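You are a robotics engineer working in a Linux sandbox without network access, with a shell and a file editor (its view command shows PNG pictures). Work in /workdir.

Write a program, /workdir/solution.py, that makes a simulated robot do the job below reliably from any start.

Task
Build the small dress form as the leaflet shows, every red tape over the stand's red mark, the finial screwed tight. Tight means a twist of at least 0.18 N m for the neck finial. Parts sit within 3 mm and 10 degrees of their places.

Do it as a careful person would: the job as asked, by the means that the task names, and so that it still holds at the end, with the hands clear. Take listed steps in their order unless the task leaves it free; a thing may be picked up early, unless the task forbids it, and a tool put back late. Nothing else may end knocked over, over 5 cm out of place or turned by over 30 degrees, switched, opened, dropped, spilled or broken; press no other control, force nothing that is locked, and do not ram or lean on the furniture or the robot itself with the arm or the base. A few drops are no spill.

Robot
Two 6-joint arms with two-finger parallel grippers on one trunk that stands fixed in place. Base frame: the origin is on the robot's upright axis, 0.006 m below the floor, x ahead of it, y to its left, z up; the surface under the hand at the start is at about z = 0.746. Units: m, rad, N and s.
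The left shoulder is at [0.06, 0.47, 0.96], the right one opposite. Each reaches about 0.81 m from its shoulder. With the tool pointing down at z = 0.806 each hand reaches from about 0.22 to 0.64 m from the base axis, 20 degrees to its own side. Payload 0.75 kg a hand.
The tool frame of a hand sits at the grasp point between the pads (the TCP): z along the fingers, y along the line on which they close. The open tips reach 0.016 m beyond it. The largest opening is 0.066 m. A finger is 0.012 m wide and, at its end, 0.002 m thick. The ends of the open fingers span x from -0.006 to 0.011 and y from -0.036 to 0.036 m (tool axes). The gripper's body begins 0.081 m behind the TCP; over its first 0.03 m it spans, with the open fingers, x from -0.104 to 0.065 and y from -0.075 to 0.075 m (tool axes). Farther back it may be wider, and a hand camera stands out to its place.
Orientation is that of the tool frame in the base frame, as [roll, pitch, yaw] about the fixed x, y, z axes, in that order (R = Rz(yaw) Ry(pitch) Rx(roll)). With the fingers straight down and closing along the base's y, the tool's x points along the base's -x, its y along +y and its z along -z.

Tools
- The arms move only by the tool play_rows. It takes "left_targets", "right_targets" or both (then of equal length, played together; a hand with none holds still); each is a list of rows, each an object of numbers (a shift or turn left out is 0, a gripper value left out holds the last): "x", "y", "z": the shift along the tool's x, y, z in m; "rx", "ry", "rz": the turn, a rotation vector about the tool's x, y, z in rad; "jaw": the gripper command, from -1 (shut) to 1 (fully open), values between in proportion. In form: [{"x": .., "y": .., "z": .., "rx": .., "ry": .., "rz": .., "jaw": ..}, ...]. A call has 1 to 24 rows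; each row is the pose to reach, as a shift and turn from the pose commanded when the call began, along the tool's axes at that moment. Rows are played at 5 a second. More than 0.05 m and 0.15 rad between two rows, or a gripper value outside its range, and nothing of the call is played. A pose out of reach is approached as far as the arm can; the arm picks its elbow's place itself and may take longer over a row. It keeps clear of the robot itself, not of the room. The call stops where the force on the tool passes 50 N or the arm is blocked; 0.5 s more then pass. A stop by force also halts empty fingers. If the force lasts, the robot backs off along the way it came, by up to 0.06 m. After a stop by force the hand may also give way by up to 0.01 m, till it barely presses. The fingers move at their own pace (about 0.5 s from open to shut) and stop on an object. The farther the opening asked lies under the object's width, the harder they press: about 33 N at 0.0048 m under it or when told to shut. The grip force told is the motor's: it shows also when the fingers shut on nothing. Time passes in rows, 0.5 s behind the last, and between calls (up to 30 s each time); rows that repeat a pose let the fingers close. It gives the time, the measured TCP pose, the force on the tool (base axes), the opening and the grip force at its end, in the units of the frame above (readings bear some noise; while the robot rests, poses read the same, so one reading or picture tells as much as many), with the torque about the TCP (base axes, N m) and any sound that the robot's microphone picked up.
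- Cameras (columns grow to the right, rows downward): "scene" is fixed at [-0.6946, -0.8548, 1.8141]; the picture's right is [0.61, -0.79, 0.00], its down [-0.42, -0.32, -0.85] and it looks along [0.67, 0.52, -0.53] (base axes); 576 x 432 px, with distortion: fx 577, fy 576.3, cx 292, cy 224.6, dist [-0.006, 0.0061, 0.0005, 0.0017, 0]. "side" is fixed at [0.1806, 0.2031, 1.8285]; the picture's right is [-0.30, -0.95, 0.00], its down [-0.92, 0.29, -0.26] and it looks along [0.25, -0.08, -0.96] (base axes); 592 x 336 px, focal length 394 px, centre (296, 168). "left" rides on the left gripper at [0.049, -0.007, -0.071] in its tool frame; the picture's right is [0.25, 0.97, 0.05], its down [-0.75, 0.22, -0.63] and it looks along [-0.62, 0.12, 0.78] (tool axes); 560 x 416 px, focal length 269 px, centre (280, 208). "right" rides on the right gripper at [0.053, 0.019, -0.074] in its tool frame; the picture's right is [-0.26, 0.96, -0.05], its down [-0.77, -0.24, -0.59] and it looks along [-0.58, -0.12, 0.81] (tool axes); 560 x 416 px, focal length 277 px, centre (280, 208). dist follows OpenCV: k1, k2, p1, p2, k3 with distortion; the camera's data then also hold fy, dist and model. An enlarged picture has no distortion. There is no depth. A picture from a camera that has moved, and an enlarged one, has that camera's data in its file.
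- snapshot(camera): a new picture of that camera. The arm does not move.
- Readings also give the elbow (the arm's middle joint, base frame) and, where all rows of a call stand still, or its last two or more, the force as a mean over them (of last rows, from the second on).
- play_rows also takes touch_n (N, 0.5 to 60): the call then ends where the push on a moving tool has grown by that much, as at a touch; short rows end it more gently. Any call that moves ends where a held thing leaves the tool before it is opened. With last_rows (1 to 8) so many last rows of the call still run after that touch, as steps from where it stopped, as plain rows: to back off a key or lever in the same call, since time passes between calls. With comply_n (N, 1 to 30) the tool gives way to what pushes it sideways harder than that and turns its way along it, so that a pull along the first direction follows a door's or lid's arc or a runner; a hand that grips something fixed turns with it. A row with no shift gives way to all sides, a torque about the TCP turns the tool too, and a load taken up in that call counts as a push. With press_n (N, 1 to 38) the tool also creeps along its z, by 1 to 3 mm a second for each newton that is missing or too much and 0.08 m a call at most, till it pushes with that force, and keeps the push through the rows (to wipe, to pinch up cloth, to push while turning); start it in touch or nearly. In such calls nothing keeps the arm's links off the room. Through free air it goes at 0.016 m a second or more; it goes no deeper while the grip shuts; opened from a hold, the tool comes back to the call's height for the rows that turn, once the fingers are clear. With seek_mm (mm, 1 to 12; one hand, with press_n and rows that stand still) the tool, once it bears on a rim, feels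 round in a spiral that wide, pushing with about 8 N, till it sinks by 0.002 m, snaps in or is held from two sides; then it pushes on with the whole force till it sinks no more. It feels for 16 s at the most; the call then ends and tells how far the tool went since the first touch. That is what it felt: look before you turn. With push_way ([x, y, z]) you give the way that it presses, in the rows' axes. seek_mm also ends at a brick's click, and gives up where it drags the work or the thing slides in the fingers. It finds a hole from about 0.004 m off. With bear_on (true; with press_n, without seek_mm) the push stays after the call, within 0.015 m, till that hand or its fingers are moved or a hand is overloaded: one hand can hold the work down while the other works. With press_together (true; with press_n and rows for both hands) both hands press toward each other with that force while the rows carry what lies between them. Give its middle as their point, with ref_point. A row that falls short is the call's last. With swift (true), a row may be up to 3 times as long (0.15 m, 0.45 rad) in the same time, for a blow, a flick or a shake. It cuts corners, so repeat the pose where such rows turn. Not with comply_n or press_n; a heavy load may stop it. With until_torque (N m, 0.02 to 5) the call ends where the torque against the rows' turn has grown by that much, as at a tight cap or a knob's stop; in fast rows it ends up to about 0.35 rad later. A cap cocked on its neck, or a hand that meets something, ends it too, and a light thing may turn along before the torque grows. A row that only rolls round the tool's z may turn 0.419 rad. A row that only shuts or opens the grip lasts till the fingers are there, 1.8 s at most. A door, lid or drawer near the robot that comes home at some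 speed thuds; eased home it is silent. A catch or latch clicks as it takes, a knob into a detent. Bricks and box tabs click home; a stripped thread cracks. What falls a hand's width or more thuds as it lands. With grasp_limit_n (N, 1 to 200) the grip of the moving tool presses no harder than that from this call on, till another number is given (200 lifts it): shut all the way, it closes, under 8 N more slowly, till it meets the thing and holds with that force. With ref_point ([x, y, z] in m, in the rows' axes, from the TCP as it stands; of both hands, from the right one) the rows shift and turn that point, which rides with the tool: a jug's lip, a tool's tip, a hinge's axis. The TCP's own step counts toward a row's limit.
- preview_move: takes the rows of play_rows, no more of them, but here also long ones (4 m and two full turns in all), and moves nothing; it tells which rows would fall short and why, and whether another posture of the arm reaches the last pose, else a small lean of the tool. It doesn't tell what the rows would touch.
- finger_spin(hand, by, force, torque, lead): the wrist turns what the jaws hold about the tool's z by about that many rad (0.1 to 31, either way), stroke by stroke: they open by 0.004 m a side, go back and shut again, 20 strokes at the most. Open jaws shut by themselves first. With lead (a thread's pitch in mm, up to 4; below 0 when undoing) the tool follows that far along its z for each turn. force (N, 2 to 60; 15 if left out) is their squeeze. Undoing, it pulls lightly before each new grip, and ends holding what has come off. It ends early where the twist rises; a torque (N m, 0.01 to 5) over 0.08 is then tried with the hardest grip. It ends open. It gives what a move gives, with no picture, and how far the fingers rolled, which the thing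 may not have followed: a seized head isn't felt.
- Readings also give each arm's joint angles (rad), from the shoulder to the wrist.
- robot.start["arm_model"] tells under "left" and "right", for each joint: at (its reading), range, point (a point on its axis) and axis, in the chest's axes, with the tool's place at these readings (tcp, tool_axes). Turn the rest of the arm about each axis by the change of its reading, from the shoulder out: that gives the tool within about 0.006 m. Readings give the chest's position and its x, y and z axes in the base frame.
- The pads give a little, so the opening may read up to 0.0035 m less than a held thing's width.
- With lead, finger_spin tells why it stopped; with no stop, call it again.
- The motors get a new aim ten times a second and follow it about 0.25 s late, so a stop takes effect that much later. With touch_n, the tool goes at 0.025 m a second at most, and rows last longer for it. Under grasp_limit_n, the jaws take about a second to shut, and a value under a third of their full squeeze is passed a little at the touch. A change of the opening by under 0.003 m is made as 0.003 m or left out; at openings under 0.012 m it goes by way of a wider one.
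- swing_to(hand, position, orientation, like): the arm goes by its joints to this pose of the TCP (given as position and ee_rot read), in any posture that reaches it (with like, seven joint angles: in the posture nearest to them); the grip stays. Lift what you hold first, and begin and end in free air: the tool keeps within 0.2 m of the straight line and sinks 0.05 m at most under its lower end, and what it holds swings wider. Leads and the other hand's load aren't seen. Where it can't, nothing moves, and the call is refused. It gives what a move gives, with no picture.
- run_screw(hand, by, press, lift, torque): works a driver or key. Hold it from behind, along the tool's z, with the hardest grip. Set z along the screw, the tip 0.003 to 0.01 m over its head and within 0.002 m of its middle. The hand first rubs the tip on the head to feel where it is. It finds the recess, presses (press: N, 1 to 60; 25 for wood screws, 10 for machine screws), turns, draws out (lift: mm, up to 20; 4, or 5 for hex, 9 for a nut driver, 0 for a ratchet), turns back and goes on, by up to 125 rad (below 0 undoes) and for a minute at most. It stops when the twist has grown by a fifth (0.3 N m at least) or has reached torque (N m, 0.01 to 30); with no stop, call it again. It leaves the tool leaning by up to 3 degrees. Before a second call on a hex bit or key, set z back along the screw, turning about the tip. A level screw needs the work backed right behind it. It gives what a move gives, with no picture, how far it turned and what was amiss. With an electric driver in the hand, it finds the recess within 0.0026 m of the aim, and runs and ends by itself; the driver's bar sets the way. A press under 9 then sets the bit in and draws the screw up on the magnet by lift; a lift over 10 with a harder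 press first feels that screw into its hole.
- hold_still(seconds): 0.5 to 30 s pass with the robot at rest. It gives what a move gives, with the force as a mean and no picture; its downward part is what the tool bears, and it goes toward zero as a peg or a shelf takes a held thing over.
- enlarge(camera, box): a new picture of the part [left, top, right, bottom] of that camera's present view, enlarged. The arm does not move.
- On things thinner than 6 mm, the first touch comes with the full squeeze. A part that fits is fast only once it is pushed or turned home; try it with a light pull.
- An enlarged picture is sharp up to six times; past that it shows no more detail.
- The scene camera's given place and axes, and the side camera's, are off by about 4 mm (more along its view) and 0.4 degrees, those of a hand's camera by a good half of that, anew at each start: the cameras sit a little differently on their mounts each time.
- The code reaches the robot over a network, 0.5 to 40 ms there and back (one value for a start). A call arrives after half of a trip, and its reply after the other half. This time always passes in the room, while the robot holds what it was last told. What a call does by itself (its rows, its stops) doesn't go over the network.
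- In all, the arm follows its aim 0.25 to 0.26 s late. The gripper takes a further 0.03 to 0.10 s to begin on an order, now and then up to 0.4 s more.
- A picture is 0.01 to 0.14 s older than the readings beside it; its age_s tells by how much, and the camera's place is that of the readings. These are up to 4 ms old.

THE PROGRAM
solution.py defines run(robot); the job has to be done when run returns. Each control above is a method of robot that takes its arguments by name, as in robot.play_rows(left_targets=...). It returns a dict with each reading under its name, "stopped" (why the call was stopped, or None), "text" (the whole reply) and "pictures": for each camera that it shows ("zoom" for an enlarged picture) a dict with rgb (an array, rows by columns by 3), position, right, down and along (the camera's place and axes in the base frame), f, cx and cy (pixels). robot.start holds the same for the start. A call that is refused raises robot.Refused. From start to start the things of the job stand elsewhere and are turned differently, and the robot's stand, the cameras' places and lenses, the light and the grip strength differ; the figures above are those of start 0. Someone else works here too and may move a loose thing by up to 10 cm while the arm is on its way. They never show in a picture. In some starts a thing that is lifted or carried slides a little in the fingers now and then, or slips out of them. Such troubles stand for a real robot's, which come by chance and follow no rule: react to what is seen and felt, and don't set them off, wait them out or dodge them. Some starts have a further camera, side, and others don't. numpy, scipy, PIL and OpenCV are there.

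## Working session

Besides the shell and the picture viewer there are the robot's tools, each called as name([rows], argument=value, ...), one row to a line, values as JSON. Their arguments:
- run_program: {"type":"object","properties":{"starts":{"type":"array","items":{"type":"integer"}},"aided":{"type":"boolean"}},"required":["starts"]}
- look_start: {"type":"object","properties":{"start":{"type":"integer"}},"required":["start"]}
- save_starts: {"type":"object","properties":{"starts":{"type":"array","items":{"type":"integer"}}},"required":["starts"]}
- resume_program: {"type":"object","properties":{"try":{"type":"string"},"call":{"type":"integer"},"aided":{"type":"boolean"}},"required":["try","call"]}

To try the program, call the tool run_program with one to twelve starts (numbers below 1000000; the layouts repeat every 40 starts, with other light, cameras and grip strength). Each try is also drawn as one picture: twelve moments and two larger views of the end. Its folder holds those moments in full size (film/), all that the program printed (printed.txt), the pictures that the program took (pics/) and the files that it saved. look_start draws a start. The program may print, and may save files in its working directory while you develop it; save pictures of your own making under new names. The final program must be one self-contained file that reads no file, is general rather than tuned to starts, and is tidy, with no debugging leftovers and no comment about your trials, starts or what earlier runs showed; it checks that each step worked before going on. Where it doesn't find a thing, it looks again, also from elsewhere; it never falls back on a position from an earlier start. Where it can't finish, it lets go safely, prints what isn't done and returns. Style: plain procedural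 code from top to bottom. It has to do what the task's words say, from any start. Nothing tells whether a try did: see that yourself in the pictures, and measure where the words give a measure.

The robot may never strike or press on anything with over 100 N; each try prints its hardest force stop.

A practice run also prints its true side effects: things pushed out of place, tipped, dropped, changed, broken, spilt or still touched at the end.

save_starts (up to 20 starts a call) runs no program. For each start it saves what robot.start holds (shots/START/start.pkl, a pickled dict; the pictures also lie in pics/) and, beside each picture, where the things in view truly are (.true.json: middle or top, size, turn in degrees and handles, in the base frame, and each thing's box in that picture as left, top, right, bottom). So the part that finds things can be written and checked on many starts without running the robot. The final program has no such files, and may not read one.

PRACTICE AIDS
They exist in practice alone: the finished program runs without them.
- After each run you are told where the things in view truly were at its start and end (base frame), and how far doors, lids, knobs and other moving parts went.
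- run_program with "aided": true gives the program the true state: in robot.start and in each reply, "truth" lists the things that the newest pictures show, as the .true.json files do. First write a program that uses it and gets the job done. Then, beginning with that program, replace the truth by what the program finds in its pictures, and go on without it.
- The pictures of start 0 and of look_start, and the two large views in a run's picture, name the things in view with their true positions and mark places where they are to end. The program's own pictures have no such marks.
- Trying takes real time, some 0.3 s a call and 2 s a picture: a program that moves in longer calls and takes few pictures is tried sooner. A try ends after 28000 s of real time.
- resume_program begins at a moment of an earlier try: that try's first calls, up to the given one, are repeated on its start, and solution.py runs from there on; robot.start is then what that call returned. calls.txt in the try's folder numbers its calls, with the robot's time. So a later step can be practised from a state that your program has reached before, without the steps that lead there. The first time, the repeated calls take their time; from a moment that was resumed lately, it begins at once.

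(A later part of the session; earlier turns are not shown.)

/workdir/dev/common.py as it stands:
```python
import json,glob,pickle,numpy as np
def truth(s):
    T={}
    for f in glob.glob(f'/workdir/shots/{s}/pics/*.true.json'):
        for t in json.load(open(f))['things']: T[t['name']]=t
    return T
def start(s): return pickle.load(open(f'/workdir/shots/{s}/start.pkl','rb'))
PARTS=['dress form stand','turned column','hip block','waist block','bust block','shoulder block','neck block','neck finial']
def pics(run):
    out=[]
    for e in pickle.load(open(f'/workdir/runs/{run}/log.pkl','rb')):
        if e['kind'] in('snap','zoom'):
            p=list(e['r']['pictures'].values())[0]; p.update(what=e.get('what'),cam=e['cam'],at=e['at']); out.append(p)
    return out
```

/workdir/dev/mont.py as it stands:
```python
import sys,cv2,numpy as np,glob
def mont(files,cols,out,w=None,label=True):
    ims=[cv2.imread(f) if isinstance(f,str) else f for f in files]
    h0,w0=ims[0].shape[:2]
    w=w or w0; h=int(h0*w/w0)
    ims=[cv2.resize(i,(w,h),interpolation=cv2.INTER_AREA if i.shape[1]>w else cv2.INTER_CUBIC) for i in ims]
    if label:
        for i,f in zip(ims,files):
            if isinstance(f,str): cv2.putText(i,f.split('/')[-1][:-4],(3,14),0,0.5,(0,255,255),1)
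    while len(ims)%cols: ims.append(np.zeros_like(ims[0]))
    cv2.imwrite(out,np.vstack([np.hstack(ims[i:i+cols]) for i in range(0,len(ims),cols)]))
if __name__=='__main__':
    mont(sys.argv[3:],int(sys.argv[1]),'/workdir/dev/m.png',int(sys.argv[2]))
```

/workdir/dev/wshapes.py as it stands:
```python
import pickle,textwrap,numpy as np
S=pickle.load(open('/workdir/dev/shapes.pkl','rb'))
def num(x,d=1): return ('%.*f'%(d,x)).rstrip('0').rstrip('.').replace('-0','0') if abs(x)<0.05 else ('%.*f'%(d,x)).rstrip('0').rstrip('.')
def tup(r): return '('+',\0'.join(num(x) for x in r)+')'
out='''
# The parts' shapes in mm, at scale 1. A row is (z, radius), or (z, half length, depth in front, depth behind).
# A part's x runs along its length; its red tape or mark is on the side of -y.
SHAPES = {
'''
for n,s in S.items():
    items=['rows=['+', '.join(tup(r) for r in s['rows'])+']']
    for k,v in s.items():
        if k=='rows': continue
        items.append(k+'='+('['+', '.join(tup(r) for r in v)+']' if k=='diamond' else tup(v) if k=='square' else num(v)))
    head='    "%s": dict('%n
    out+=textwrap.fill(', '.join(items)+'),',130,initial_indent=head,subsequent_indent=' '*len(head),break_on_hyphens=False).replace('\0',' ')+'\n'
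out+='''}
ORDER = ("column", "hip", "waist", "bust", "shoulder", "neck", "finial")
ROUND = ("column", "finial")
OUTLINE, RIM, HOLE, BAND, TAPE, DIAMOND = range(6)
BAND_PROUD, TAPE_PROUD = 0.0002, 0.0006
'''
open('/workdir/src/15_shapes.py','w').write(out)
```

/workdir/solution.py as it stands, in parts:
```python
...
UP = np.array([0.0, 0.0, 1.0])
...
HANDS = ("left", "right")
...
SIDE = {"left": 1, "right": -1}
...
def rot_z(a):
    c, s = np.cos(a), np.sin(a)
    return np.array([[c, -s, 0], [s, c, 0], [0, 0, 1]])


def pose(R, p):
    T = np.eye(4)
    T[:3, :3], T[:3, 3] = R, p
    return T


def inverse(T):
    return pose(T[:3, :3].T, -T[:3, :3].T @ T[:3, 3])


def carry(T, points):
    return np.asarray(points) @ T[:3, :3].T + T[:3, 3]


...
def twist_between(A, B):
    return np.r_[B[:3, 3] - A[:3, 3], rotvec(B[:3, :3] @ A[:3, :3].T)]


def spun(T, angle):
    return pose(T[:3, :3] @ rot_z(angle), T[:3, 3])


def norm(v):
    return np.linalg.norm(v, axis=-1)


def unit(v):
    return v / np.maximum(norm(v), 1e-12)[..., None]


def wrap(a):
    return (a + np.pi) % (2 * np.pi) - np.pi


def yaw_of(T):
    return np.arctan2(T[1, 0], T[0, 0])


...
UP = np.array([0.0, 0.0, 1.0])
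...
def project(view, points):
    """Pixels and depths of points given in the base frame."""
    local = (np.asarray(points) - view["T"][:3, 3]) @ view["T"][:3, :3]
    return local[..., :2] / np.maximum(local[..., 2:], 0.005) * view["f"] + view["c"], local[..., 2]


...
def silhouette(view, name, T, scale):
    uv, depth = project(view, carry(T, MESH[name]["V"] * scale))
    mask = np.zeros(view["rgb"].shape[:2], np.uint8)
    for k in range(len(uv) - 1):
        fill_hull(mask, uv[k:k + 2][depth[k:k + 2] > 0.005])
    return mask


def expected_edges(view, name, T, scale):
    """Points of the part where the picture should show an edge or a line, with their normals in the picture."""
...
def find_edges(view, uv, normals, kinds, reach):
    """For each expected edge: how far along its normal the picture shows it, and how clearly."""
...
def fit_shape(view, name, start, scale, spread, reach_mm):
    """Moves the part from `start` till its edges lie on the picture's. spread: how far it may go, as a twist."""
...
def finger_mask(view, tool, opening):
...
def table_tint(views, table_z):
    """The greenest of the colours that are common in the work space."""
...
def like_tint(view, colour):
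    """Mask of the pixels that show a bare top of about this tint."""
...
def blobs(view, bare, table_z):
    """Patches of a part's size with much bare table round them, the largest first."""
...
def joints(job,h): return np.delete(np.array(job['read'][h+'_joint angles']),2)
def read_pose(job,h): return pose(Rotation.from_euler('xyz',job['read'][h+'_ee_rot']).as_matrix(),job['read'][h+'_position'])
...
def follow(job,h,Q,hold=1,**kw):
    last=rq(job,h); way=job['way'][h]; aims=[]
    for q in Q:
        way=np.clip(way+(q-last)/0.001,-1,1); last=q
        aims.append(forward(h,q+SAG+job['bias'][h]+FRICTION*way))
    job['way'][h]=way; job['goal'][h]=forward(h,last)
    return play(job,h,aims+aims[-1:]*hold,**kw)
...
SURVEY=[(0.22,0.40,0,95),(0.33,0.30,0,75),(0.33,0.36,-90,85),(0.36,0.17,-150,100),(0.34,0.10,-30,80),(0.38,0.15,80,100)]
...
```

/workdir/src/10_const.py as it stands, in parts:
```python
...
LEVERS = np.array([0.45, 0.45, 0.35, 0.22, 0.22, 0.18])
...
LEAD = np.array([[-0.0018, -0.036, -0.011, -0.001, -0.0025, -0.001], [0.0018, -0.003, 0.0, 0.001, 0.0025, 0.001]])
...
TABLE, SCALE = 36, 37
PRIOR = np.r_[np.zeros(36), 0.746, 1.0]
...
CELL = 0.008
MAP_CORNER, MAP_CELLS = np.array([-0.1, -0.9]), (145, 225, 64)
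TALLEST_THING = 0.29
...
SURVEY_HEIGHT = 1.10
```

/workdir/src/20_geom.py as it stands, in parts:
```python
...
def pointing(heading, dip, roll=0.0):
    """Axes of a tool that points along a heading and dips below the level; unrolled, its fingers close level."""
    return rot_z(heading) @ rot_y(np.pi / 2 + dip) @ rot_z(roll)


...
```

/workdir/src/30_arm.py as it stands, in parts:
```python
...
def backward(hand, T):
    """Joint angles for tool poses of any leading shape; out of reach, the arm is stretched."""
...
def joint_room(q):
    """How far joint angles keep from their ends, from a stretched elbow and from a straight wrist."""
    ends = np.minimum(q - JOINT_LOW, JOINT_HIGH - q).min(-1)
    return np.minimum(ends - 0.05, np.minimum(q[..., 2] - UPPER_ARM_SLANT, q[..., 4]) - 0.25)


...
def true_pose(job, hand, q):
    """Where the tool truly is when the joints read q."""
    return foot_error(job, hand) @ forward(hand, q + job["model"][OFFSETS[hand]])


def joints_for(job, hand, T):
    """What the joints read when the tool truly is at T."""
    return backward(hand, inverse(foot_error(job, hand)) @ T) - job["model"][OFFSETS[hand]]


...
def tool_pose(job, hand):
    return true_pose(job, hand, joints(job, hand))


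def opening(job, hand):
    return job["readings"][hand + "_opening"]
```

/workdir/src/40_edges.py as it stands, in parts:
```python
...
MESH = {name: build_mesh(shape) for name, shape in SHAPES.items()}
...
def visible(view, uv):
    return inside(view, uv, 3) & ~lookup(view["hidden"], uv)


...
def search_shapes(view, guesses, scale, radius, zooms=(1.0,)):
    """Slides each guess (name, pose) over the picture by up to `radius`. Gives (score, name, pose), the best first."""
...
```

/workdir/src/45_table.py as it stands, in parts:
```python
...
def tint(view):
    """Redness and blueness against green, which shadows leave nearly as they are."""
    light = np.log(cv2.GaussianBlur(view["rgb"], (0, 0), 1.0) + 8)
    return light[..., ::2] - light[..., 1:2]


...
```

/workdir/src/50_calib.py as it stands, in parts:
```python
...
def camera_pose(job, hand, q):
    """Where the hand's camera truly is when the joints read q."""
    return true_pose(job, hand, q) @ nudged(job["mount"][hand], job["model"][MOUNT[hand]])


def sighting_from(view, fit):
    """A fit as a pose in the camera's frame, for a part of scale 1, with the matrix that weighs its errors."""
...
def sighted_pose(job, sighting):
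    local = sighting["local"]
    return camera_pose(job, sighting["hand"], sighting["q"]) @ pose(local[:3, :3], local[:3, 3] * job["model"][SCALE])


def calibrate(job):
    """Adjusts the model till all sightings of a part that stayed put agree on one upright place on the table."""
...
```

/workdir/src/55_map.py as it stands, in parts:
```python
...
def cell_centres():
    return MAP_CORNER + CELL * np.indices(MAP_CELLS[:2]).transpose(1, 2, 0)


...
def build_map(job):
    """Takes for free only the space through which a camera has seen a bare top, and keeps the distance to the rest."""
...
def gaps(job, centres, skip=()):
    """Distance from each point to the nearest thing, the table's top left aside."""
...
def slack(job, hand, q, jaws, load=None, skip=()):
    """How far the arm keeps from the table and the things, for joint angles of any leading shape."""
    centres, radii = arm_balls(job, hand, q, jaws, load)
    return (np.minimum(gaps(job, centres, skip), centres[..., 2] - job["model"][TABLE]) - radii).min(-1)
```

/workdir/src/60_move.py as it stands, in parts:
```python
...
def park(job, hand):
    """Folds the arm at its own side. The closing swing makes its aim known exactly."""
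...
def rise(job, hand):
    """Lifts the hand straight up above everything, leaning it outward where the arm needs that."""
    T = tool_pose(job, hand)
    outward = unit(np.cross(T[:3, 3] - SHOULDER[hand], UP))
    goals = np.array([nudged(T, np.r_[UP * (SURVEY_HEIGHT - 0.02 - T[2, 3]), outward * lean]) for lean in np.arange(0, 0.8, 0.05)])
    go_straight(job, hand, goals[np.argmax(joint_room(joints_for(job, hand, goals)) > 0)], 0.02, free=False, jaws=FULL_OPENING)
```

```bash
cd /workdir && cat > src/65_look.py <<'EOF'


# ---------------------------------------------------------------- looking

def picture_pose(picture):
    axes = np.c_[picture["right"], picture["down"], picture["along"]]
    return pose(Rotation.from_matrix(axes).as_matrix(), picture["position"])


def view_of(job, hand, picture, q):
    """The picture as seen from where the hand is at joint angles q, with a mask of what the fingers hide."""
    view = dict(rgb=picture["rgb"].astype(np.float32), f=picture["f"], c=np.array([picture["cx"], picture["cy"]]) - 0.5,
                hand=hand, q=q, T=camera_pose(job, hand, q))
    return dict(view, hidden=finger_mask(view, true_pose(job, hand, q), opening(job, hand)))


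def blank_view(job, hand):
    """The camera's present field of view, without a new picture."""
    return view_of(job, hand, job["lens"][hand], joints(job, hand))


def look(job, hand, at=None, reach=0.0):
    """A new picture by the hand's camera; with `at`, enlarged on what lies within `reach` of that point."""
    if at is None:
        picture = job["robot"].snapshot(camera=hand)["pictures"][hand]
    else:
        whole = blank_view(job, hand)
        (uv, depth), size = project(whole, at), np.array(whole["rgb"].shape[1::-1])
        half = size * np.clip(reach * whole["f"] / max(depth, 0.02) / size[1], 0.085, 0.49)
        uv = np.clip(uv, half, size - 1 - half)
        picture = job["robot"].enlarge(camera=hand, box=np.r_[uv - half, uv + half].astype(int).tolist())["pictures"]["zoom"]
    return view_of(job, hand, picture, backward(hand, picture_pose(picture) @ inverse(job["mount"][hand])))


def behind(job, view, things):
    """The view with these things (name, pose) masked as well."""
    masks = [cv2.dilate(silhouette(view, name, T, job["model"][SCALE]), np.ones((7, 7), np.uint8)) for name, T in things]
    return dict(view, hidden=np.any(masks + [view["hidden"]], 0))


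def circle(count):
    return np.arange(count) * 2 * np.pi / count


def best_fit(job, view, guesses, radius):
    """The guess (name, pose) that fits the picture best within `radius` of its place, if it fits well."""
    scale = job["model"][SCALE]
    zooms = (0.96, 1, 1.04) if job["calibrated"] else np.exp(np.arange(-3, 4) * 0.05)
    fits = [fit_shape(view, name, T, scale, LOOSE_FIT, 2.5) for _, name, T in search_shapes(view, guesses, scale, radius, zooms)[:5]]
    fit = max(filter(None, fits), key=lambda fit: fit["score"], default=None)
    if fit and fit["score"] > (0.78 if fit["name"] == "finial" else 0.66) and fit["share"] > (0.25 if fit["name"] == "stand" else 0.65):
        return fit
    return None


def ways_round(job, name, T):
    """The poses in which the part has nearly the same outline, and how much speaks for each."""
    poses = spun(T, circle(LOOK_ALIKES[name]))
    return poses, np.interp([yaw_of(T) for T in poses], circle(144), job["votes"][name], period=2 * np.pi)


def way_round_known(job, name):
    votes = np.sort(ways_round(job, name, job["places"][name])[1])
    return votes[-1] > 0.3 or (votes[:-1] < -0.25).all()


def note(job, view, fit):
    """Takes in a fit of a thing that stands on the table: which way its red mark faces, its place, and the sighting."""
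    name, known = fit["name"], job["places"].get(fit["name"])
    if known is None or job["calibrated"] and norm(known[:2, 3] - fit["T"][:2, 3]) > 0.007:
        job["spots"][name], job["votes"][name] = len(job["sightings"]), np.zeros(144)
    for T in spun(fit["T"], circle(LOOK_ALIKES[name])):
        _, uv, normals, kinds = expected_edges(view, name, T, fit["scale"])
        mark = np.isin(kinds, (TAPE, DIAMOND)) & visible(view, uv)
        if mark.sum() >= (12 if name == "stand" else 5):
            vote = find_edges(view, uv[mark], normals[mark], kinds[mark], max(3, 2.5 * view["px_per_mm"]))[1].mean() - 0.4
            job["votes"][name] += vote * (abs(wrap(circle(144) - yaw_of(T))) <= min(0.3, np.pi / LOOK_ALIKES[name]))
    poses, votes = ways_round(job, name, fit["T"])
    if votes.max() > votes[0]:
        fit = fit_shape(view, name, poses[votes.argmax()], fit["scale"], LOOSE_FIT, 4) or fit
    job["sightings"].append(dict(sighting_from(view, fit), spot=job["spots"][name]))
    if job["calibrated"]:
        calibrate(job)
    job["places"][name] = on_table(job, sighted_pose(job, job["sightings"][-1]))


def on_table(job, T):
    return pose(rot_z(yaw_of(T)), np.r_[T[:2, 3], job["model"][TABLE]])


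def scan(job, hand, names):
    """Looks closely at each patch in the camera's view that may be one of these things."""
    view = look(job, hand)
    if not job["calibrated"]:
        job["tint"][hand] = table_tint([v for v in job["views"] if v["hand"] == hand] + [view], job["model"][TABLE])
    view["bare"] = like_tint(view, job["tint"][hand])
    job["views"].append(view)
    for blob in blobs(view, view["bare"], job["model"][TABLE]):
        radius, foot = blob["radius"], np.r_[blob["place"][:2], job["model"][TABLE]]
        guesses = [(name, pose(rot_z(yaw), foot)) for name in names for yaw in circle(24)[:SEARCH_TURNS[name]]
                   if (radius < 0.025 if MESH[name]["radius"] < 0.02 else radius > 0.017)]
        if guesses and all(norm(T[:2, 3] - foot[:2]) > 0.025 for name, T in job["places"].items() if name not in names):
            close = look(job, hand, blob["place"], 0.085 if blob["shade"] < 0.9 and radius > 0.022 else 0.058 if radius > 0.02 else 0.04)
            fit = best_fit(job, close, guesses, 0.012 + 0.6 * radius)
            if fit:
                note(job, close, fit)


def confirm(job, hand, name):
    """Checks from where the hand is that a thing stands about where it is thought to, and measures its place anew."""
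    T = job["places"][name]
    view = look(job, hand, T[:3, 3] + 0.018 * UP, 0.018 + 1.1 * MESH[name]["radius"])
    distance = norm(T[:3, 3] - view["T"][:3, 3])
    view = behind(job, view, [(n, P) for n, P in job["places"].items() if norm(P[:3, 3] - view["T"][:3, 3]) < distance])
    fit = best_fit(job, view, [(name, T)], 0.012)
    if fit:
        note(job, view, fit)
    return fit is not None


def go_and_see(job, target, hands=HANDS, facing=np.zeros(3), skip=()):
    """Takes a hand to a new clear view of the target, from the side `facing` if it can. Gives the hand, or None."""
    rng, options = job["random"], []
    for hand in hands:
        R = pointing(rng.uniform(-np.pi, np.pi, 3000), rng.uniform(0.8, 2.8, 3000), rng.normal(0, 0.8, 3000))
        ray = R @ job["mount"][hand][:3, :3] @ unit(np.array([0, -0.3, 1]))
        eye = target - ray * rng.uniform(0.18, 0.42, (3000, 1))
        q = joints_for(job, hand, pose(R, eye - R @ job["mount"][hand][:3, 3]))
        q, eye, ray = (a[(joint_room(q) > 0.03) & (ray[:, 2] < -0.45)] for a in (q, eye, ray))
        blocked = gaps(job, target + (eye - target)[:, None] * np.linspace(0.2, 1, 15)[:, None], skip).min(1) < 0.015
        stale = sum(np.exp(-norm(eye - before) / 0.12) for before in job["viewpoints"][-4:])
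        cost = 0.3 * norm((q - joints(job, hand)) * LEVERS) + 3 * norm(eye - target) - 2 * ray @ -facing + abs(ray[:, 2] + 0.8) + blocked + 2 * stale
        free = slack(job, hand, q, opening(job, hand)) > 0.035
        options += [(c, hand, a, e) for c, a, e in zip(cost[free], q[free], eye[free])]
    for _, hand, q, eye in sorted(options, key=lambda option: option[0])[:5]:
        use(job, hand)
        if go(job, hand, q):
            job["viewpoints"].append(eye)
            return hand
    return None


def find(job, name, near=None):
    """Searches the table for a thing: round the place where it was last, then wherever it was looked at least."""
    job["places"].pop(name, None)
    cells = cell_centres()[ndimage.binary_dilation(ndimage.binary_fill_holes(job["table"] > 0), iterations=2)]
    cells = np.c_[cells, np.full(len(cells), job["model"][TABLE] + 0.015)]
    interest = 1 + 3.0 * (gaps(job, cells) < 0) if near is None else 0.03 + np.exp(-(norm(cells[:, :2] - near[:2]) / 0.12) ** 2)
    for _ in range(16):
        targets = job["random"].choice(cells, 150)
        covered = np.exp(-(norm(targets[:, None] - cells) / 0.1) ** 2)
        best = (covered @ interest).argmax()
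        interest = interest * (1 - 0.75 * covered[best])
        hand = go_and_see(job, targets[best])
        if hand:
            scan(job, hand, [n for n in THINGS if n not in job["places"]])
        if name in job["places"]:
            return
    raise RuntimeError(f"the {name} cannot be found")


def make_sure_of(job, name):
    """Looks at a thing from further sides till it is clear where its red mark is."""
    for attempt in range(8):
        if way_round_known(job, name):
            return
        poses, votes = ways_round(job, name, job["places"][name])
        facing = -poses[np.argsort(-votes)[attempt % 2]][:3, 1]
        hand = go_and_see(job, poses[0][:3, 3] + 0.015 * UP, facing=facing, skip=(name,))
        if hand and not confirm(job, hand, name) and attempt % 3 == 2:
            find(job, name, poses[0][:3, 3])
    raise RuntimeError(f"the red mark of the {name} cannot be seen")


def survey(job):
    """Looks the table over with both hands, calibrates the arms on what they see, and maps what is in the way."""
    for hand in HANDS:
        for x, y, heading, dip in SURVEY:
            T = pose(pointing(np.radians(heading) * SIDE[hand], np.radians(dip)), [x, y * SIDE[hand], SURVEY_HEIGHT])
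            if go(job, hand, backward(hand, T)):
                scan(job, hand, THINGS)
        park(job, hand)
    if len(job["sightings"]) < 6:
        raise RuntimeError("the parts cannot be made out")
    calibrate(job)
    job["calibrated"], job["places"] = True, {}
    job["sightings"] = [s for s in job["sightings"] if s["misfit"] < 8]
    for sighting in sorted(job["sightings"], key=lambda s: s["score"] - 0.05 * s["misfit"]):
        job["places"][sighting["name"]] = on_table(job, sighted_pose(job, sighting))
    build_map(job)
    for name in THINGS:
        if name not in job["places"]:
            find(job, name)
            build_map(job)
EOF
python3 - <<'EOF'
p='/workdir/dev/wshapes.py'; s=open(p).read()
s=s.replace('''ROUND = ("column", "finial")
''','''THINGS = ("stand",) + ORDER
ROUND = ("column", "finial")
# In how many ways round a thing has nearly the same outline, and how many turns of 15 degrees a search has to try.
LOOK_ALIKES = dict(stand=48, column=1, hip=2, waist=2, bust=2, shoulder=2, neck=4, finial=1)
SEARCH_TURNS = dict(stand=1, column=1, hip=24, waist=24, bust=24, shoulder=24, neck=6, finial=1)
''').replace('''0.0006
''','''0.0006
LOOSE_FIT = (0.02, 0.02, 0.02, 0.06, 0.06, 0.3)
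''')
open(p,'w').write(s)
p='/workdir/src/65_look.py'; s=open(p).read()
s=s.replace('''        job["spots"][name], job["votes"][name] = len(job["sightings"]), np.zeros(144)
''','''        job["moves"][name] += 1
        job["votes"][name] = np.zeros(144)
''').replace('spot=job["spots"][name]','spot=(name, job["moves"][name])')
open(p,'w').write(s)
EOF
python3 dev/wshapes.py
cat > src/88_job.py <<'EOF'


# ---------------------------------------------------------------- the job

def new_job(robot):
    """All that is known of the robot and the work; the steps keep it up to date."""
    def each_hand(value):
        return {hand: value(hand) for hand in HANDS}

    start = robot.start
    lens = each_hand(lambda hand: start["pictures"][hand])
    return dict(
        robot=robot, readings=start, random=np.random.default_rng(0), lens=lens,
        mount=each_hand(lambda hand: inverse(read_pose(start, hand)) @ picture_pose(lens[hand])),
        aim=each_hand(lambda hand: read_pose(start, hand)), lead=each_hand(lambda hand: LEAD.copy()),
        rising=each_hand(lambda hand: np.full(6, 0.5)), held=each_hand(lambda hand: None),
        model=PRIOR.copy(), calibrated=False, sightings=[], views=[], viewpoints=[], tint={},
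        places={}, moves=dict.fromkeys(THINGS, 0), votes={}, mounted=[],
        room=np.ones(MAP_CELLS) * (CELL * np.arange(MAP_CELLS[2]) - TALLEST_THING))
EOF
cat > dev/dbg.py <<'EOF'

# ================= DEV ONLY =================
import time,pickle,traceback,functools
LONG=dict(zip(THINGS,['dress form stand','turned column','hip block','waist block','bust block','shoulder block','neck block','neck finial']))
DEV=dict(T={},depth=0,n=0,job=None,t0=time.process_time(),keep=[])
def log(*a):
    with open('log.txt','a') as f, np.printoptions(precision=2,suppress=True,linewidth=250): print(' '*DEV['depth'],*[round(float(x),4) if isinstance(x,(float,np.floating)) else x for x in a],file=f)
class Spy:
    def __init__(s,r): s.r=r; s.start=r.start; s.Refused=r.Refused; DEV['T'].update({t['name']:t for t in r.start.get('truth',[])})
    def __getattr__(s,k):
        def call(**kw):
            DEV['n']+=1; r=getattr(s.r,k)(**kw); DEV['fresh']={t['name'] for t in r.get('truth') or []}
            DEV['T'].update({t['name']:t for t in r.get('truth') or []})
            odd={a:v for a,v in r.items() if not a.startswith(('left_','right_','chest')) and 'allow' not in a and a not in('time_s','text','pictures','truth','stops so far') and v is not None}
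            if odd and k not in('snapshot','enlarge'): log('ODD',DEV['n'],k,odd)
            return r
        return call
def tru(job,n):
    r=job['robot']
    if 'truth' not in r.start: return None
    for c in('side','scene','left','right'):
        if c=='side' and not job.get('side'): continue
        r.snapshot(camera=c)
        if LONG[n] in DEV['fresh']: break
    return DEV['T'][LONG[n]]
def show(job,n,msg=''):
    t=tru(job,n)
    if t: log('TRUE',msg,n,t['centre'],'yaw',t['yaw'],'tilt',t['tilt'],t['foot_top_z'])
    return t
def err(job,n,T,fresh=True):
    t=tru(job,n) if fresh else DEV['T'].get(LONG[n])
    if not t: return ''
    c=carry(T,UP*MESH[n]['height']*job['model'][SCALE]/2+[0,(MESH[n]['rows'][:,3].max()-MESH[n]['rows'][:,2].max())/2,0])
    return np.r_[(c-t['centre'])*1000,np.degrees(wrap(yaw_of(T)-np.radians(t['yaw'])))*(n not in ROUND),t['tilt']].round(1)
def draw(view,fit,size=300,text=''):
    P,N,tg,K,M=fit['edges']; uv=project(view,carry(fit['T'],P*fit['scale']))[0]
    c=(uv.min(0)+uv.max(0))/2; h=(uv.max(0)-uv.min(0)).max()*0.65; k=size/(2*h)
    rgb=view['rgb'].copy(); rgb[view['hidden']&~ndimage.binary_erosion(view['hidden'])]=(255,255,0)
    im=cv2.warpAffine(rgb.astype(np.uint8)[:,:,::-1],np.array([[k,0,size/2-k*c[0]],[0,k,size/2-k*c[1]]]),(size,size),flags=cv2.INTER_CUBIC)
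    for u,m in zip((uv-c)*k+size/2,M): cv2.circle(im,tuple((u*16).astype(int)),18,(255,0,0) if m>0.5 else (0,0,255),-1,cv2.LINE_AA,4)
    cv2.putText(im,'%s %s %.2f %.2f'%(text,fit['name'],fit['score'],fit['share']),(2,12),0,0.42,(0,255,255))
    return im
def dump(job,name='job.pkl'):
    pickle.dump({k:([] if k=='views' else {a:b for a,b in v.items() if a!='pictures'} if k=='readings' else v.astype(np.float16) if k=='room' else v) for k,v in job.items() if k!='robot'},open(name,'wb'))
def traced(f):
    @functools.wraps(f)
    def g(job,*a,**k):
        log('>',f.__name__,*[x for x in a if isinstance(x,str)],'call',DEV['n'],'t %.0f'%job['readings']['time_s'],'cpu %.0f'%(time.process_time()-DEV['t0'])); DEV['depth']+=1
        try: r=f(job,*a,**k)
        finally: DEV['depth']-=1
        if r is False: log('< FALSE',f.__name__)
        return r
    return g
def trace(*names):
    for n in names: globals()[n]=traced(globals()[n])
def begin(robot):
    job=new_job(Spy(robot)); job['side']='side' in robot.start['pictures']; DEV['job']=job
    for h in HANDS: rise(job,h)
    for h in HANDS: park(job,h)
    return job
EOF
cat > dev/mk.sh <<'EOF'
#!/bin/bash
cd /workdir; if [ -z "$1" ]; then cat src/*.py > solution.py; else cat src/*.py dev/dbg.py dev/$1.py > solution.py; fi; python3 -c "import solution"; rm -rf __pycache__
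EOF
cat > dev/t6.py <<'EOF'
trace('survey','find','make_sure_of','confirm','park','build_map')
_look=look
def look(job,hand,at=None,reach=0.0):
    v=_look(job,hand,at,reach); DEV['last']=v; return v
def run(robot):
    job=begin(robot); out=[]
    try:
        survey(job); log('scale',job['model'][SCALE],'n',len(job['sightings']))
        for n in THINGS: log(n,err(job,n,job['places'][n],False),way_round_known(job,n),np.sort(ways_round(job,n,job['places'][n])[1])[-4:])
        for n in THINGS: make_sure_of(job,n)
        for n in THINGS:
            for a in circle(4):
                P=job['places'][n]; h=go_and_see(job,P[:3,3]+UP*.015,facing=rot_z(a)[:,0],skip=(n,)); ok=confirm(job,h,n); log(n,h,ok,err(job,n,job['places'][n],False),job['sightings'][-1]['misfit'],job['sightings'][-1]['score'])
                out.append((n,dict(DEV['last'],rgb=DEV['last']['rgb'].astype(np.uint8))))
        P=job['places']['stand']; tip=P[:3,3]+UP*.24*job['model'][SCALE]; rng=job['random']
        for h in HANDS:
            use(job,h); R=pointing(rng.uniform(-np.pi,np.pi,6000),rng.uniform(0.3,1.2,6000),rng.normal(0,0.5,6000)); ray=R@job['mount'][h][:3,:3]@unit(np.array([0,-0.3,1])); q=joints_for(job,h,pose(R,tip-ray*0.11-R@job['mount'][h][:3,3]))
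            q=q[(joint_room(q)>0.03)]; q=q[slack(job,h,q,0.066)>0.025]
            for a in q[:3]:
                if go(job,h,a):
                    v=look(job,h,tip,0.025); out.append(('tip',dict(v,rgb=v['rgb'].astype(np.uint8))))
                    T=true_pose(job,h,a); E=[]
                    for i in range(6): E.append(norm(twist_between(tool_pose(job,h),T)*[1,1,.6,.04,.04,.04])*1000); follow(job,h,[a])
                    log('settle',np.array(E),(job['lead'][h]-LEAD).ravel()*1000)
    except Exception: log(traceback.format_exc())
    dump(job); pickle.dump(out,open('pics.pkl','wb'))
EOF
dev/mk.sh t6
```

```text
(no output)
```

run_program(starts=[10,5], aided=true)

```text
start 10: the program ran to its end; ended at 295 s after 153 calls; force stops 0; side effects: none; picture: runs/015_start10/film.png
truly, at the start (base frame, m): dress form stand middle [0.334, 0.181, 0.865], turned 43.0 degrees; turned column middle [0.192, 0.107, 0.764], turned 21.0 degrees; hip block middle [0.611, -0.144, 0.764], turned -127.0 degrees; waist block middle [0.363, 0.071, 0.762], turned -9.0 degrees; bust block middle [0.525, -0.039, 0.761], turned -160.0 degrees; shoulder block middle [0.288, 0.37, 0.758], turned 71.0 degrees; neck block middle [0.535, 0.154, 0.751], turned -146.0 degrees; neck finial middle [0.207, 0.221, 0.756], turned -58.0 degrees; floss box middle [0.598, -0.434, 0.752], turned 10.0 degrees; dress form leaflet middle [0.464, 0.469, 0.877], turned -56.0 degrees
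truly, at the end (base frame, m): dress form stand middle [0.334, 0.181, 0.865], turned 43.0 degrees; turned column middle [0.192, 0.107, 0.764], turned 21.0 degrees; hip block middle [0.611, -0.144, 0.764], turned -127.0 degrees; waist block middle [0.363, 0.071, 0.762], turned -9.0 degrees; bust block middle [0.525, -0.039, 0.761], turned -160.0 degrees; shoulder block middle [0.288, 0.37, 0.758], turned 71.0 degrees; neck block middle [0.535, 0.154, 0.751], turned -146.0 degrees; neck finial middle [0.207, 0.221, 0.756], turned -58.0 degrees; dress form leaflet middle [0.464, 0.469, 0.877], turned -56.0 degrees; black thread cone middle [0.687, 0.029, 0.799], turned 154.0 degrees
truly, parts that move: pink mailer left inner wall turns from 90 (shut) to 0 (open) degrees: 0 at the start, 0 to 0 on the way, 0 at the end; pink mailer left lid wing turns from 90 (shut) to 0 (open) degrees: 0 at the start, 0 to 0 on the way, 0 at the end; pink mailer left outer wall turns from 90 (shut) to 0 (open) degrees: -0 at the start, -0 to -0 on the way, -0 at the end

start 5: the program ran to its end; ended at 520 s after 264 calls; force stops 0; side effects: none; picture: runs/015_start5/film.png
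truly, at the start (base frame, m): dress form stand middle [0.422, 0.007, 0.868], turned 3.0 degrees; turned column middle [0.45, -0.19, 0.765], turned -160.0 degrees; hip block middle [0.286, -0.204, 0.765], turned 23.0 degrees; waist block middle [0.459, 0.319, 0.763], turned 62.0 degrees; bust block middle [0.372, 0.223, 0.761], turned 98.0 degrees; shoulder block middle [0.424, -0.324, 0.759], turned 151.0 degrees; neck block middle [0.517, -0.101, 0.752], turned 92.0 degrees; neck finial middle [0.289, -0.035, 0.756], turned -116.0 degrees; dress form leaflet middle [0.617, 0.282, 0.879], turned -85.0 degrees; grey thread cone middle [0.676, -0.111, 0.803], turned -57.0 degrees
truly, at the end (base frame, m): dress form stand middle [0.422, 0.007, 0.868], turned 3.0 degrees; turned column middle [0.436, -0.257, 0.765], turned -159.0 degrees; hip block middle [0.286, -0.204, 0.765], turned 23.0 degrees; waist block middle [0.459, 0.319, 0.763], turned 62.0 degrees; bust block middle [0.372, 0.223, 0.761], turned 98.0 degrees; shoulder block middle [0.424, -0.324, 0.759], turned 151.0 degrees; neck block middle [0.517, -0.101, 0.752], turned 92.0 degrees; neck finial middle [0.289, -0.035, 0.756], turned -116.0 degrees; grey thread cone middle [0.676, -0.111, 0.803], turned -57.0 degrees; dress form leaflet middle [0.617, 0.282, 0.879], turned -85.0 degrees
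truly, parts that move: pink mailer left inner wall turns from 90 (shut) to 0 (open) degrees: 0 at the start, 0 to 0 on the way, 0 at the end; pink mailer left wall top turns from 90 (shut) to 0 (open) degrees: 0 at the start, 0 to 0 on the way, 0 at the end; pink mailer left outer wall turns from 90 (shut) to 0 (open) degrees: -0 at the start, -0 to -0 on the way, -0 at the end; pink mailer left back ear turns from 90 (shut) to 0 (open) degrees: 0 at the start, 0 to 0 on the way, 0 at the end; pink mailer left lid wing turns from 90 (shut) to 0 (open) degrees: 0 at the start, 0 to 0 on the way, 0 at the end; pink mailer left front ear turns from 90 (shut) to 0 (open) degrees: -0 at the start, -0 to -0 on the way, -0 at the end; pink mailer front wall turns from 90 (shut) to 0 (open) degrees: 0 at the start, 0 to 0 on the way, 0 at the end
```

```bash
cd /workdir; cat runs/015_start10/log.txt | cut -c1-220 | head -40; grep -v '> confirm\|> park' runs/015_start5/log.txt | cut -c1-200 | head -80
```

```text
 > park left call 2 t 2 cpu 0
 > park right call 5 t 10 cpu 0
 > survey call 7 t 13 cpu 0
  > park left call 45 t 41 cpu 8
  > park right call 72 t 75 cpu 12
  > build_map call 75 t 84 cpu 12
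  > find column call 75 t 84 cpu 13
   > park right call 78 t 93 cpu 13
   > park left call 95 t 138 cpu 14
   > park right call 102 t 156 cpu 14
   > park left call 108 t 174 cpu 14
   > park right call 114 t 193 cpu 15
   > park left call 120 t 209 cpu 15
   > park right call 126 t 224 cpu 15
   > park left call 140 t 262 cpu 16
   > park right call 147 t 279 cpu 16
 Traceback (most recent call last):
  File "solution.py", line 1136, in run
    survey(job); log('scale',job['model'][SCALE],'n',len(job['sightings']))
    ~~~~~~^^^^^
  File "solution.py", line 1117, in g
    try: r=f(job,*a,**k)
           ~^^^^^^^^^^^^
  File "solution.py", line 1048, in survey
    find(job, name)
    ~~~~^^^^^^^^^^^
  File "solution.py", line 1117, in g
    try: r=f(job,*a,**k)
           ~^^^^^^^^^^^^
  File "solution.py", line 1014, in find
    raise RuntimeError(f"the {name} cannot be found")
RuntimeError: the column cannot be found

 > survey call 8 t 17 cpu 0
  > build_map call 90 t 90 cpu 15
 scale 1.0088 n 34
 stand [-0.6 -2.3  1.4 -1.7  0. ] True [-1.6  -1.6  -0.21  0.88]
 column [-1.1 -2.7  1.   0.   0. ] True [0.]
 hip [-1.2 -2.5  1.   0.2  0. ] True [-0.8 -0.4]
 waist [ 0.4 -2.4  1.  -0.5  0. ] True [-0.4  0. ]
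 bust [-0.4 -1.4  1.5  0.3  0. ] True [-0.4 -0.4]
 shoulder [-0.9 -2.5  0.9 -0.   0. ] True [-1.2 -0.4]
 neck [-0.6 -2.6  0.9 -0.4  0. ] True [-1.6 -0.8 -0.4  0. ]
 finial [-0.6  0.2  1.4  0.   0. ] True [0.]
 > make_sure_of stand call 90 t 90 cpu 16
 > make_sure_of column call 90 t 90 cpu 16
 > make_sure_of hip call 90 t 90 cpu 16
 > make_sure_of waist call 90 t 90 cpu 16
 > make_sure_of bust call 90 t 90 cpu 16
 > make_sure_of shoulder call 90 t 90 cpu 16
 > make_sure_of neck call 90 t 90 cpu 16
 > make_sure_of finial call 90 t 90 cpu 16
 stand right True [-0.4 -2.9  1.  -4.1  0. ] 1.7746 0.6735
 < FALSE confirm
 stand left False [-0.4 -2.9  1.  -4.1  0. ] 1.7746 0.6735
 stand left True [-1.8 -3.1  1.   5.6  0. ] 1.6618 0.7248
 stand right True [-0.4 -2.8  0.4  1.6  0. ] 2.9861 0.8595
 column right True [-0.7 -3.5 -0.3  0.   0. ] 0.3031 0.9652
 < FALSE confirm
 column right False [13.3 63.5 -0.3  0.   0. ] 0.3031 0.9652
 < FALSE confirm
 column right False [13.3 63.5 -0.3  0.   0. ] 0.3031 0.9652
 < FALSE confirm
 column right False [13.3 63.5 -0.3  0.   0. ] 0.3031 0.9652
 hip right True [   0.    -5.2   -0.1 -179.6    0. ] 1.2148 0.4459
 < FALSE confirm
 hip right False [   0.    -5.2   -0.1 -179.6    0. ] 1.2148 0.4459
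 < FALSE confirm
 hip right False [   0.    -5.2   -0.1 -179.6    0. ] 1.2148 0.4459
 < FALSE confirm
 hip right False [   0.    -5.2   -0.1 -179.6    0. ] 1.2148 0.4459
 waist left True [ 0.6 -2.8 -0.9 -0.4  0. ] 1.1823 0.9409
 waist left True [ 0.5 -2.4 -0.8 -0.3  0. ] 0.268 0.9522
 waist left True [-0.2 -3.  -0.4 -0.6  0. ] 4.1282 0.9032
 waist left True [ 0.5 -2.6 -0.2 -0.3  0. ] 0.7777 0.8811
 bust left True [  -1.5   -3.5    0.3 -179.2    0. ] 13.116 0.6341
 < FALSE confirm
 bust left False [  -1.5   -3.5    0.3 -179.2    0. ] 13.116 0.6341
 bust left True [  -4.3   -2.6    0.4 -179.7    0. ] 1.7891 0.6631
 < FALSE confirm
 bust left False [  -4.3   -2.6    0.4 -179.7    0. ] 1.7891 0.6631
 shoulder right True [-0.7 -3.4 -0.3 -0.5  0. ] 1.0918 0.918
 shoulder right True [-0.9 -2.9 -0.4  0.4  0. ] 0.913 0.7731
 shoulder right True [-2.2 -2.6 -0.3 -0.2  0. ] 3.4529 0.9334
 shoulder right True [-1.3 -4.3 -0.2 -0.1  0. ] 1.8786 0.912
 neck right True [-0.6 -3.2 -0.  -0.7  0. ] 1.6988 0.9278
 neck left True [-0.8 -2.1 -0.   0.   0. ] 1.6445 0.9096
 neck right True [-0.9 -2.9 -0.  -0.4  0. ] 0.2697 0.9315
 neck right True [-0.4 -3.  -0.  -1.   0. ] 1.3132 0.9128
 finial left True [-0.8 -1.9  0.4  0.   0. ] 0.6414 0.9411
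 finial left True [-0.4 -1.2  0.3  0.   0. ] 6.6772 0.9788
 finial right True [ 0.4 -1.6  0.3  0.   0. ] 1.0238 0.9619
 finial right True [-0.5 -1.8  0.2  0.   0. ] 2.7194 0.9539
 settle [3.51 2.74 2.46 2.31 4.32 4.41] [ 0.09 -5.87 -7.33  1.74 -1.67 -2.07 -1.17  0.15 -3.47  1.09  0.64  1.19]
 settle [1.61 1.42 1.34 1.09 0.55 0.6 ] [ 0.09 -6.65 -5.43 -2.97 -1.06 -1.37 -0.06 -1.27 -1.96  1.09  0.01  0.27]
 settle [1.03 2.03 0.77 0.8  1.64 0.77] [ 0.72 -6.65 -5.43 -3.39  1.44 -0.06  2.09 -1.53  3.2   0.89  1.29  1.61]
 settle [3.9  5.3  3.4  3.63 2.   0.78] [ -2.58 -11.33   2.46  -6.68  -3.32  -4.91  -2.04  -2.22  -0.24   6.07  -4.     0.31]
 settle [2.22 1.55 1.73 1.19 1.22 0.95] [ -2.43 -10.86   5.03  -2.18  -9.03 -12.94  -1.31  -2.87  11.92  12.66  -6.02  -3.69]
 settle [1.77 2.22 0.73 0.56 1.58 0.64] [ -1.27 -10.86 -11.69   0.58  -9.03  -8.44   0.03   0.37  11.92   4.86  -0.41   1.41]
```

```bash
cd /workdir && ls runs/015_start10/pics | grep -v json | tail -42 | tr '\n' ' '; cd dev; python3 mont.py 6 300 $(ls ../runs/015_start10/pics/*.png | tail -30)
```

```text
049_zoom.png 050_zoom.png 051_zoom.png 052_zoom.png 059_right.png 061_right.png 062_zoom.png 065_right.png 066_zoom.png 068_right.png 069_zoom.png 070_zoom.png 071_zoom.png 072_zoom.png 075_right.png 076_zoom.png 077_zoom.png 078_zoom.png 079_zoom.png 081_zoom.png 083_right.png 084_zoom.png 092_right.png 100_left.png 104_left.png 107_left.png 109_left.png 110_zoom.png 114_left.png 122_right.png 123_zoom.png 131_left.png 139_right.png 146_left.png 154_right.png 161_left.png 166_left.png 169_left.png 170_zoom.png 177_right.png 178_zoom.png 185_left.png 
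```

View /workdir/dev/m.png

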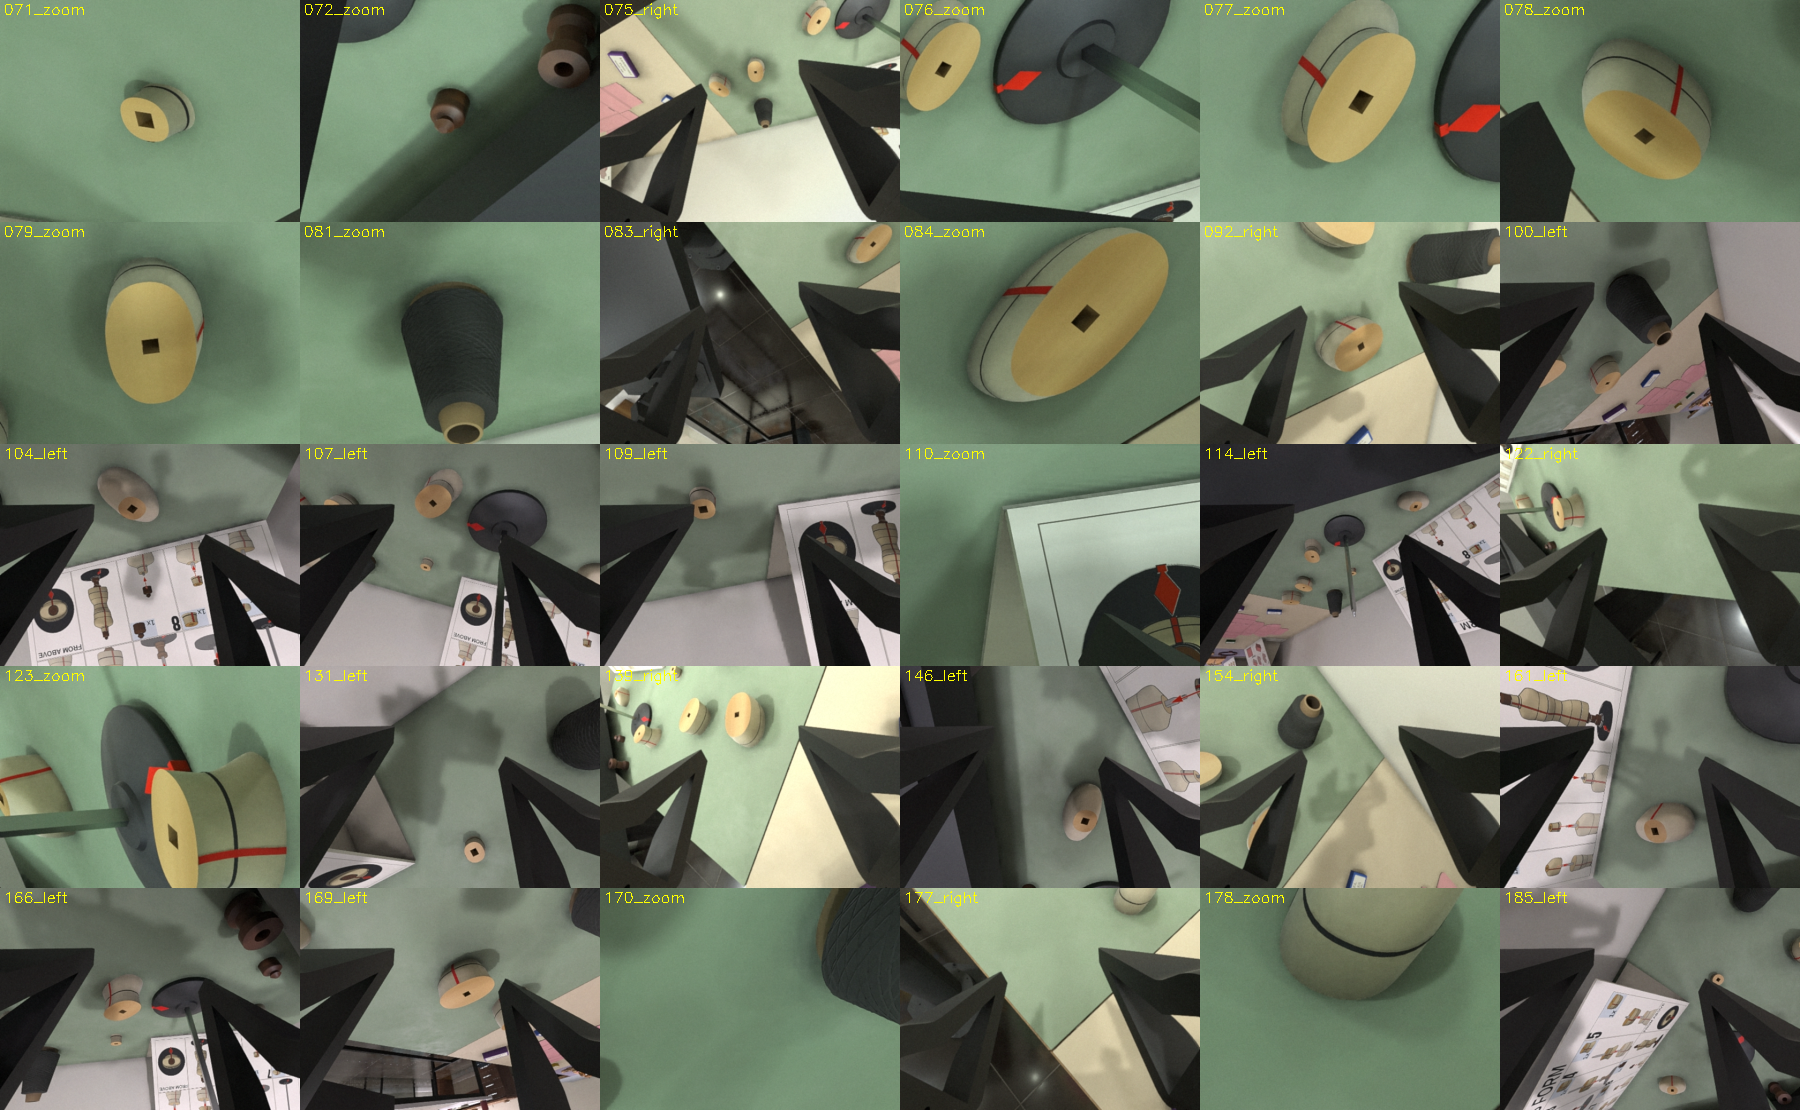

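```bash
cd /workdir/dev && cat > lib.py <<'EOF'
import glob,os
exec(''.join(open(f).read() for f in sorted(glob.glob('/workdir/src/*.py'))+['/workdir/dev/dbg.py']))
from common import truth,start,pics,PARTS
from mont import mont
import json,sys
np.set_printoptions(linewidth=200,suppress=True,precision=2)
NOM=np.array([[120,120,250],[32,32,45],[82,53.5,45],[72.2,48.6,41],[74,51.9,38],[80,46.7,33],[30,27.55,19],[25.1,25.1,28]])/1000
def true_scale(s):
    T=truth(s%40); S=np.array([T[n]['size'] for n in PARTS]); return (S*NOM).sum()/(NOM**2).sum()
def mkview(p):
    return dict(T=picture_pose(p),f=p['f'],c=np.array([p['cx'],p['cy']])-0.5,rgb=p['rgb'].astype(np.float32),hidden=np.zeros(p['rgb'].shape[:2],bool))
def fileview(f):
    p=json.load(open(f[:-4]+'.json')); p['rgb']=cv2.imread(f)[:,:,::-1]; return mkview(p)
def loadjob(run,name='job.pkl'):
    j=pickle.load(open(f'/workdir/runs/{run}/{name}','rb')); j['room']=j['room'].astype(float); return j
EOF
cat > warm.py <<'EOF'
from lib import *
ims=[]
for n in ('166_left','139_right','114_left','122_right','107_left','075_right'):
    v=fileview(f'../runs/015_start10/pics/{n}.png'); c=table_tint([v],0.742); t=tint(v)[...,0]-c[0]
    ims+=[np.ascontiguousarray(v['rgb'].astype(np.uint8)[:,:,::-1]),cv2.applyColorMap((np.floor(np.clip(t,0,.99)*10)*28).astype(np.uint8),cv2.COLORMAP_JET)]; print(c)
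mont(ims,4,'m.png',450)
EOF
python3 warm.py
```

```text
[-0.07 -0.11]
[-0.09 -0.19]
[-0.07 -0.11]
[-0.11 -0.19]
[-0.07 -0.11]
[-0.11 -0.19]
```

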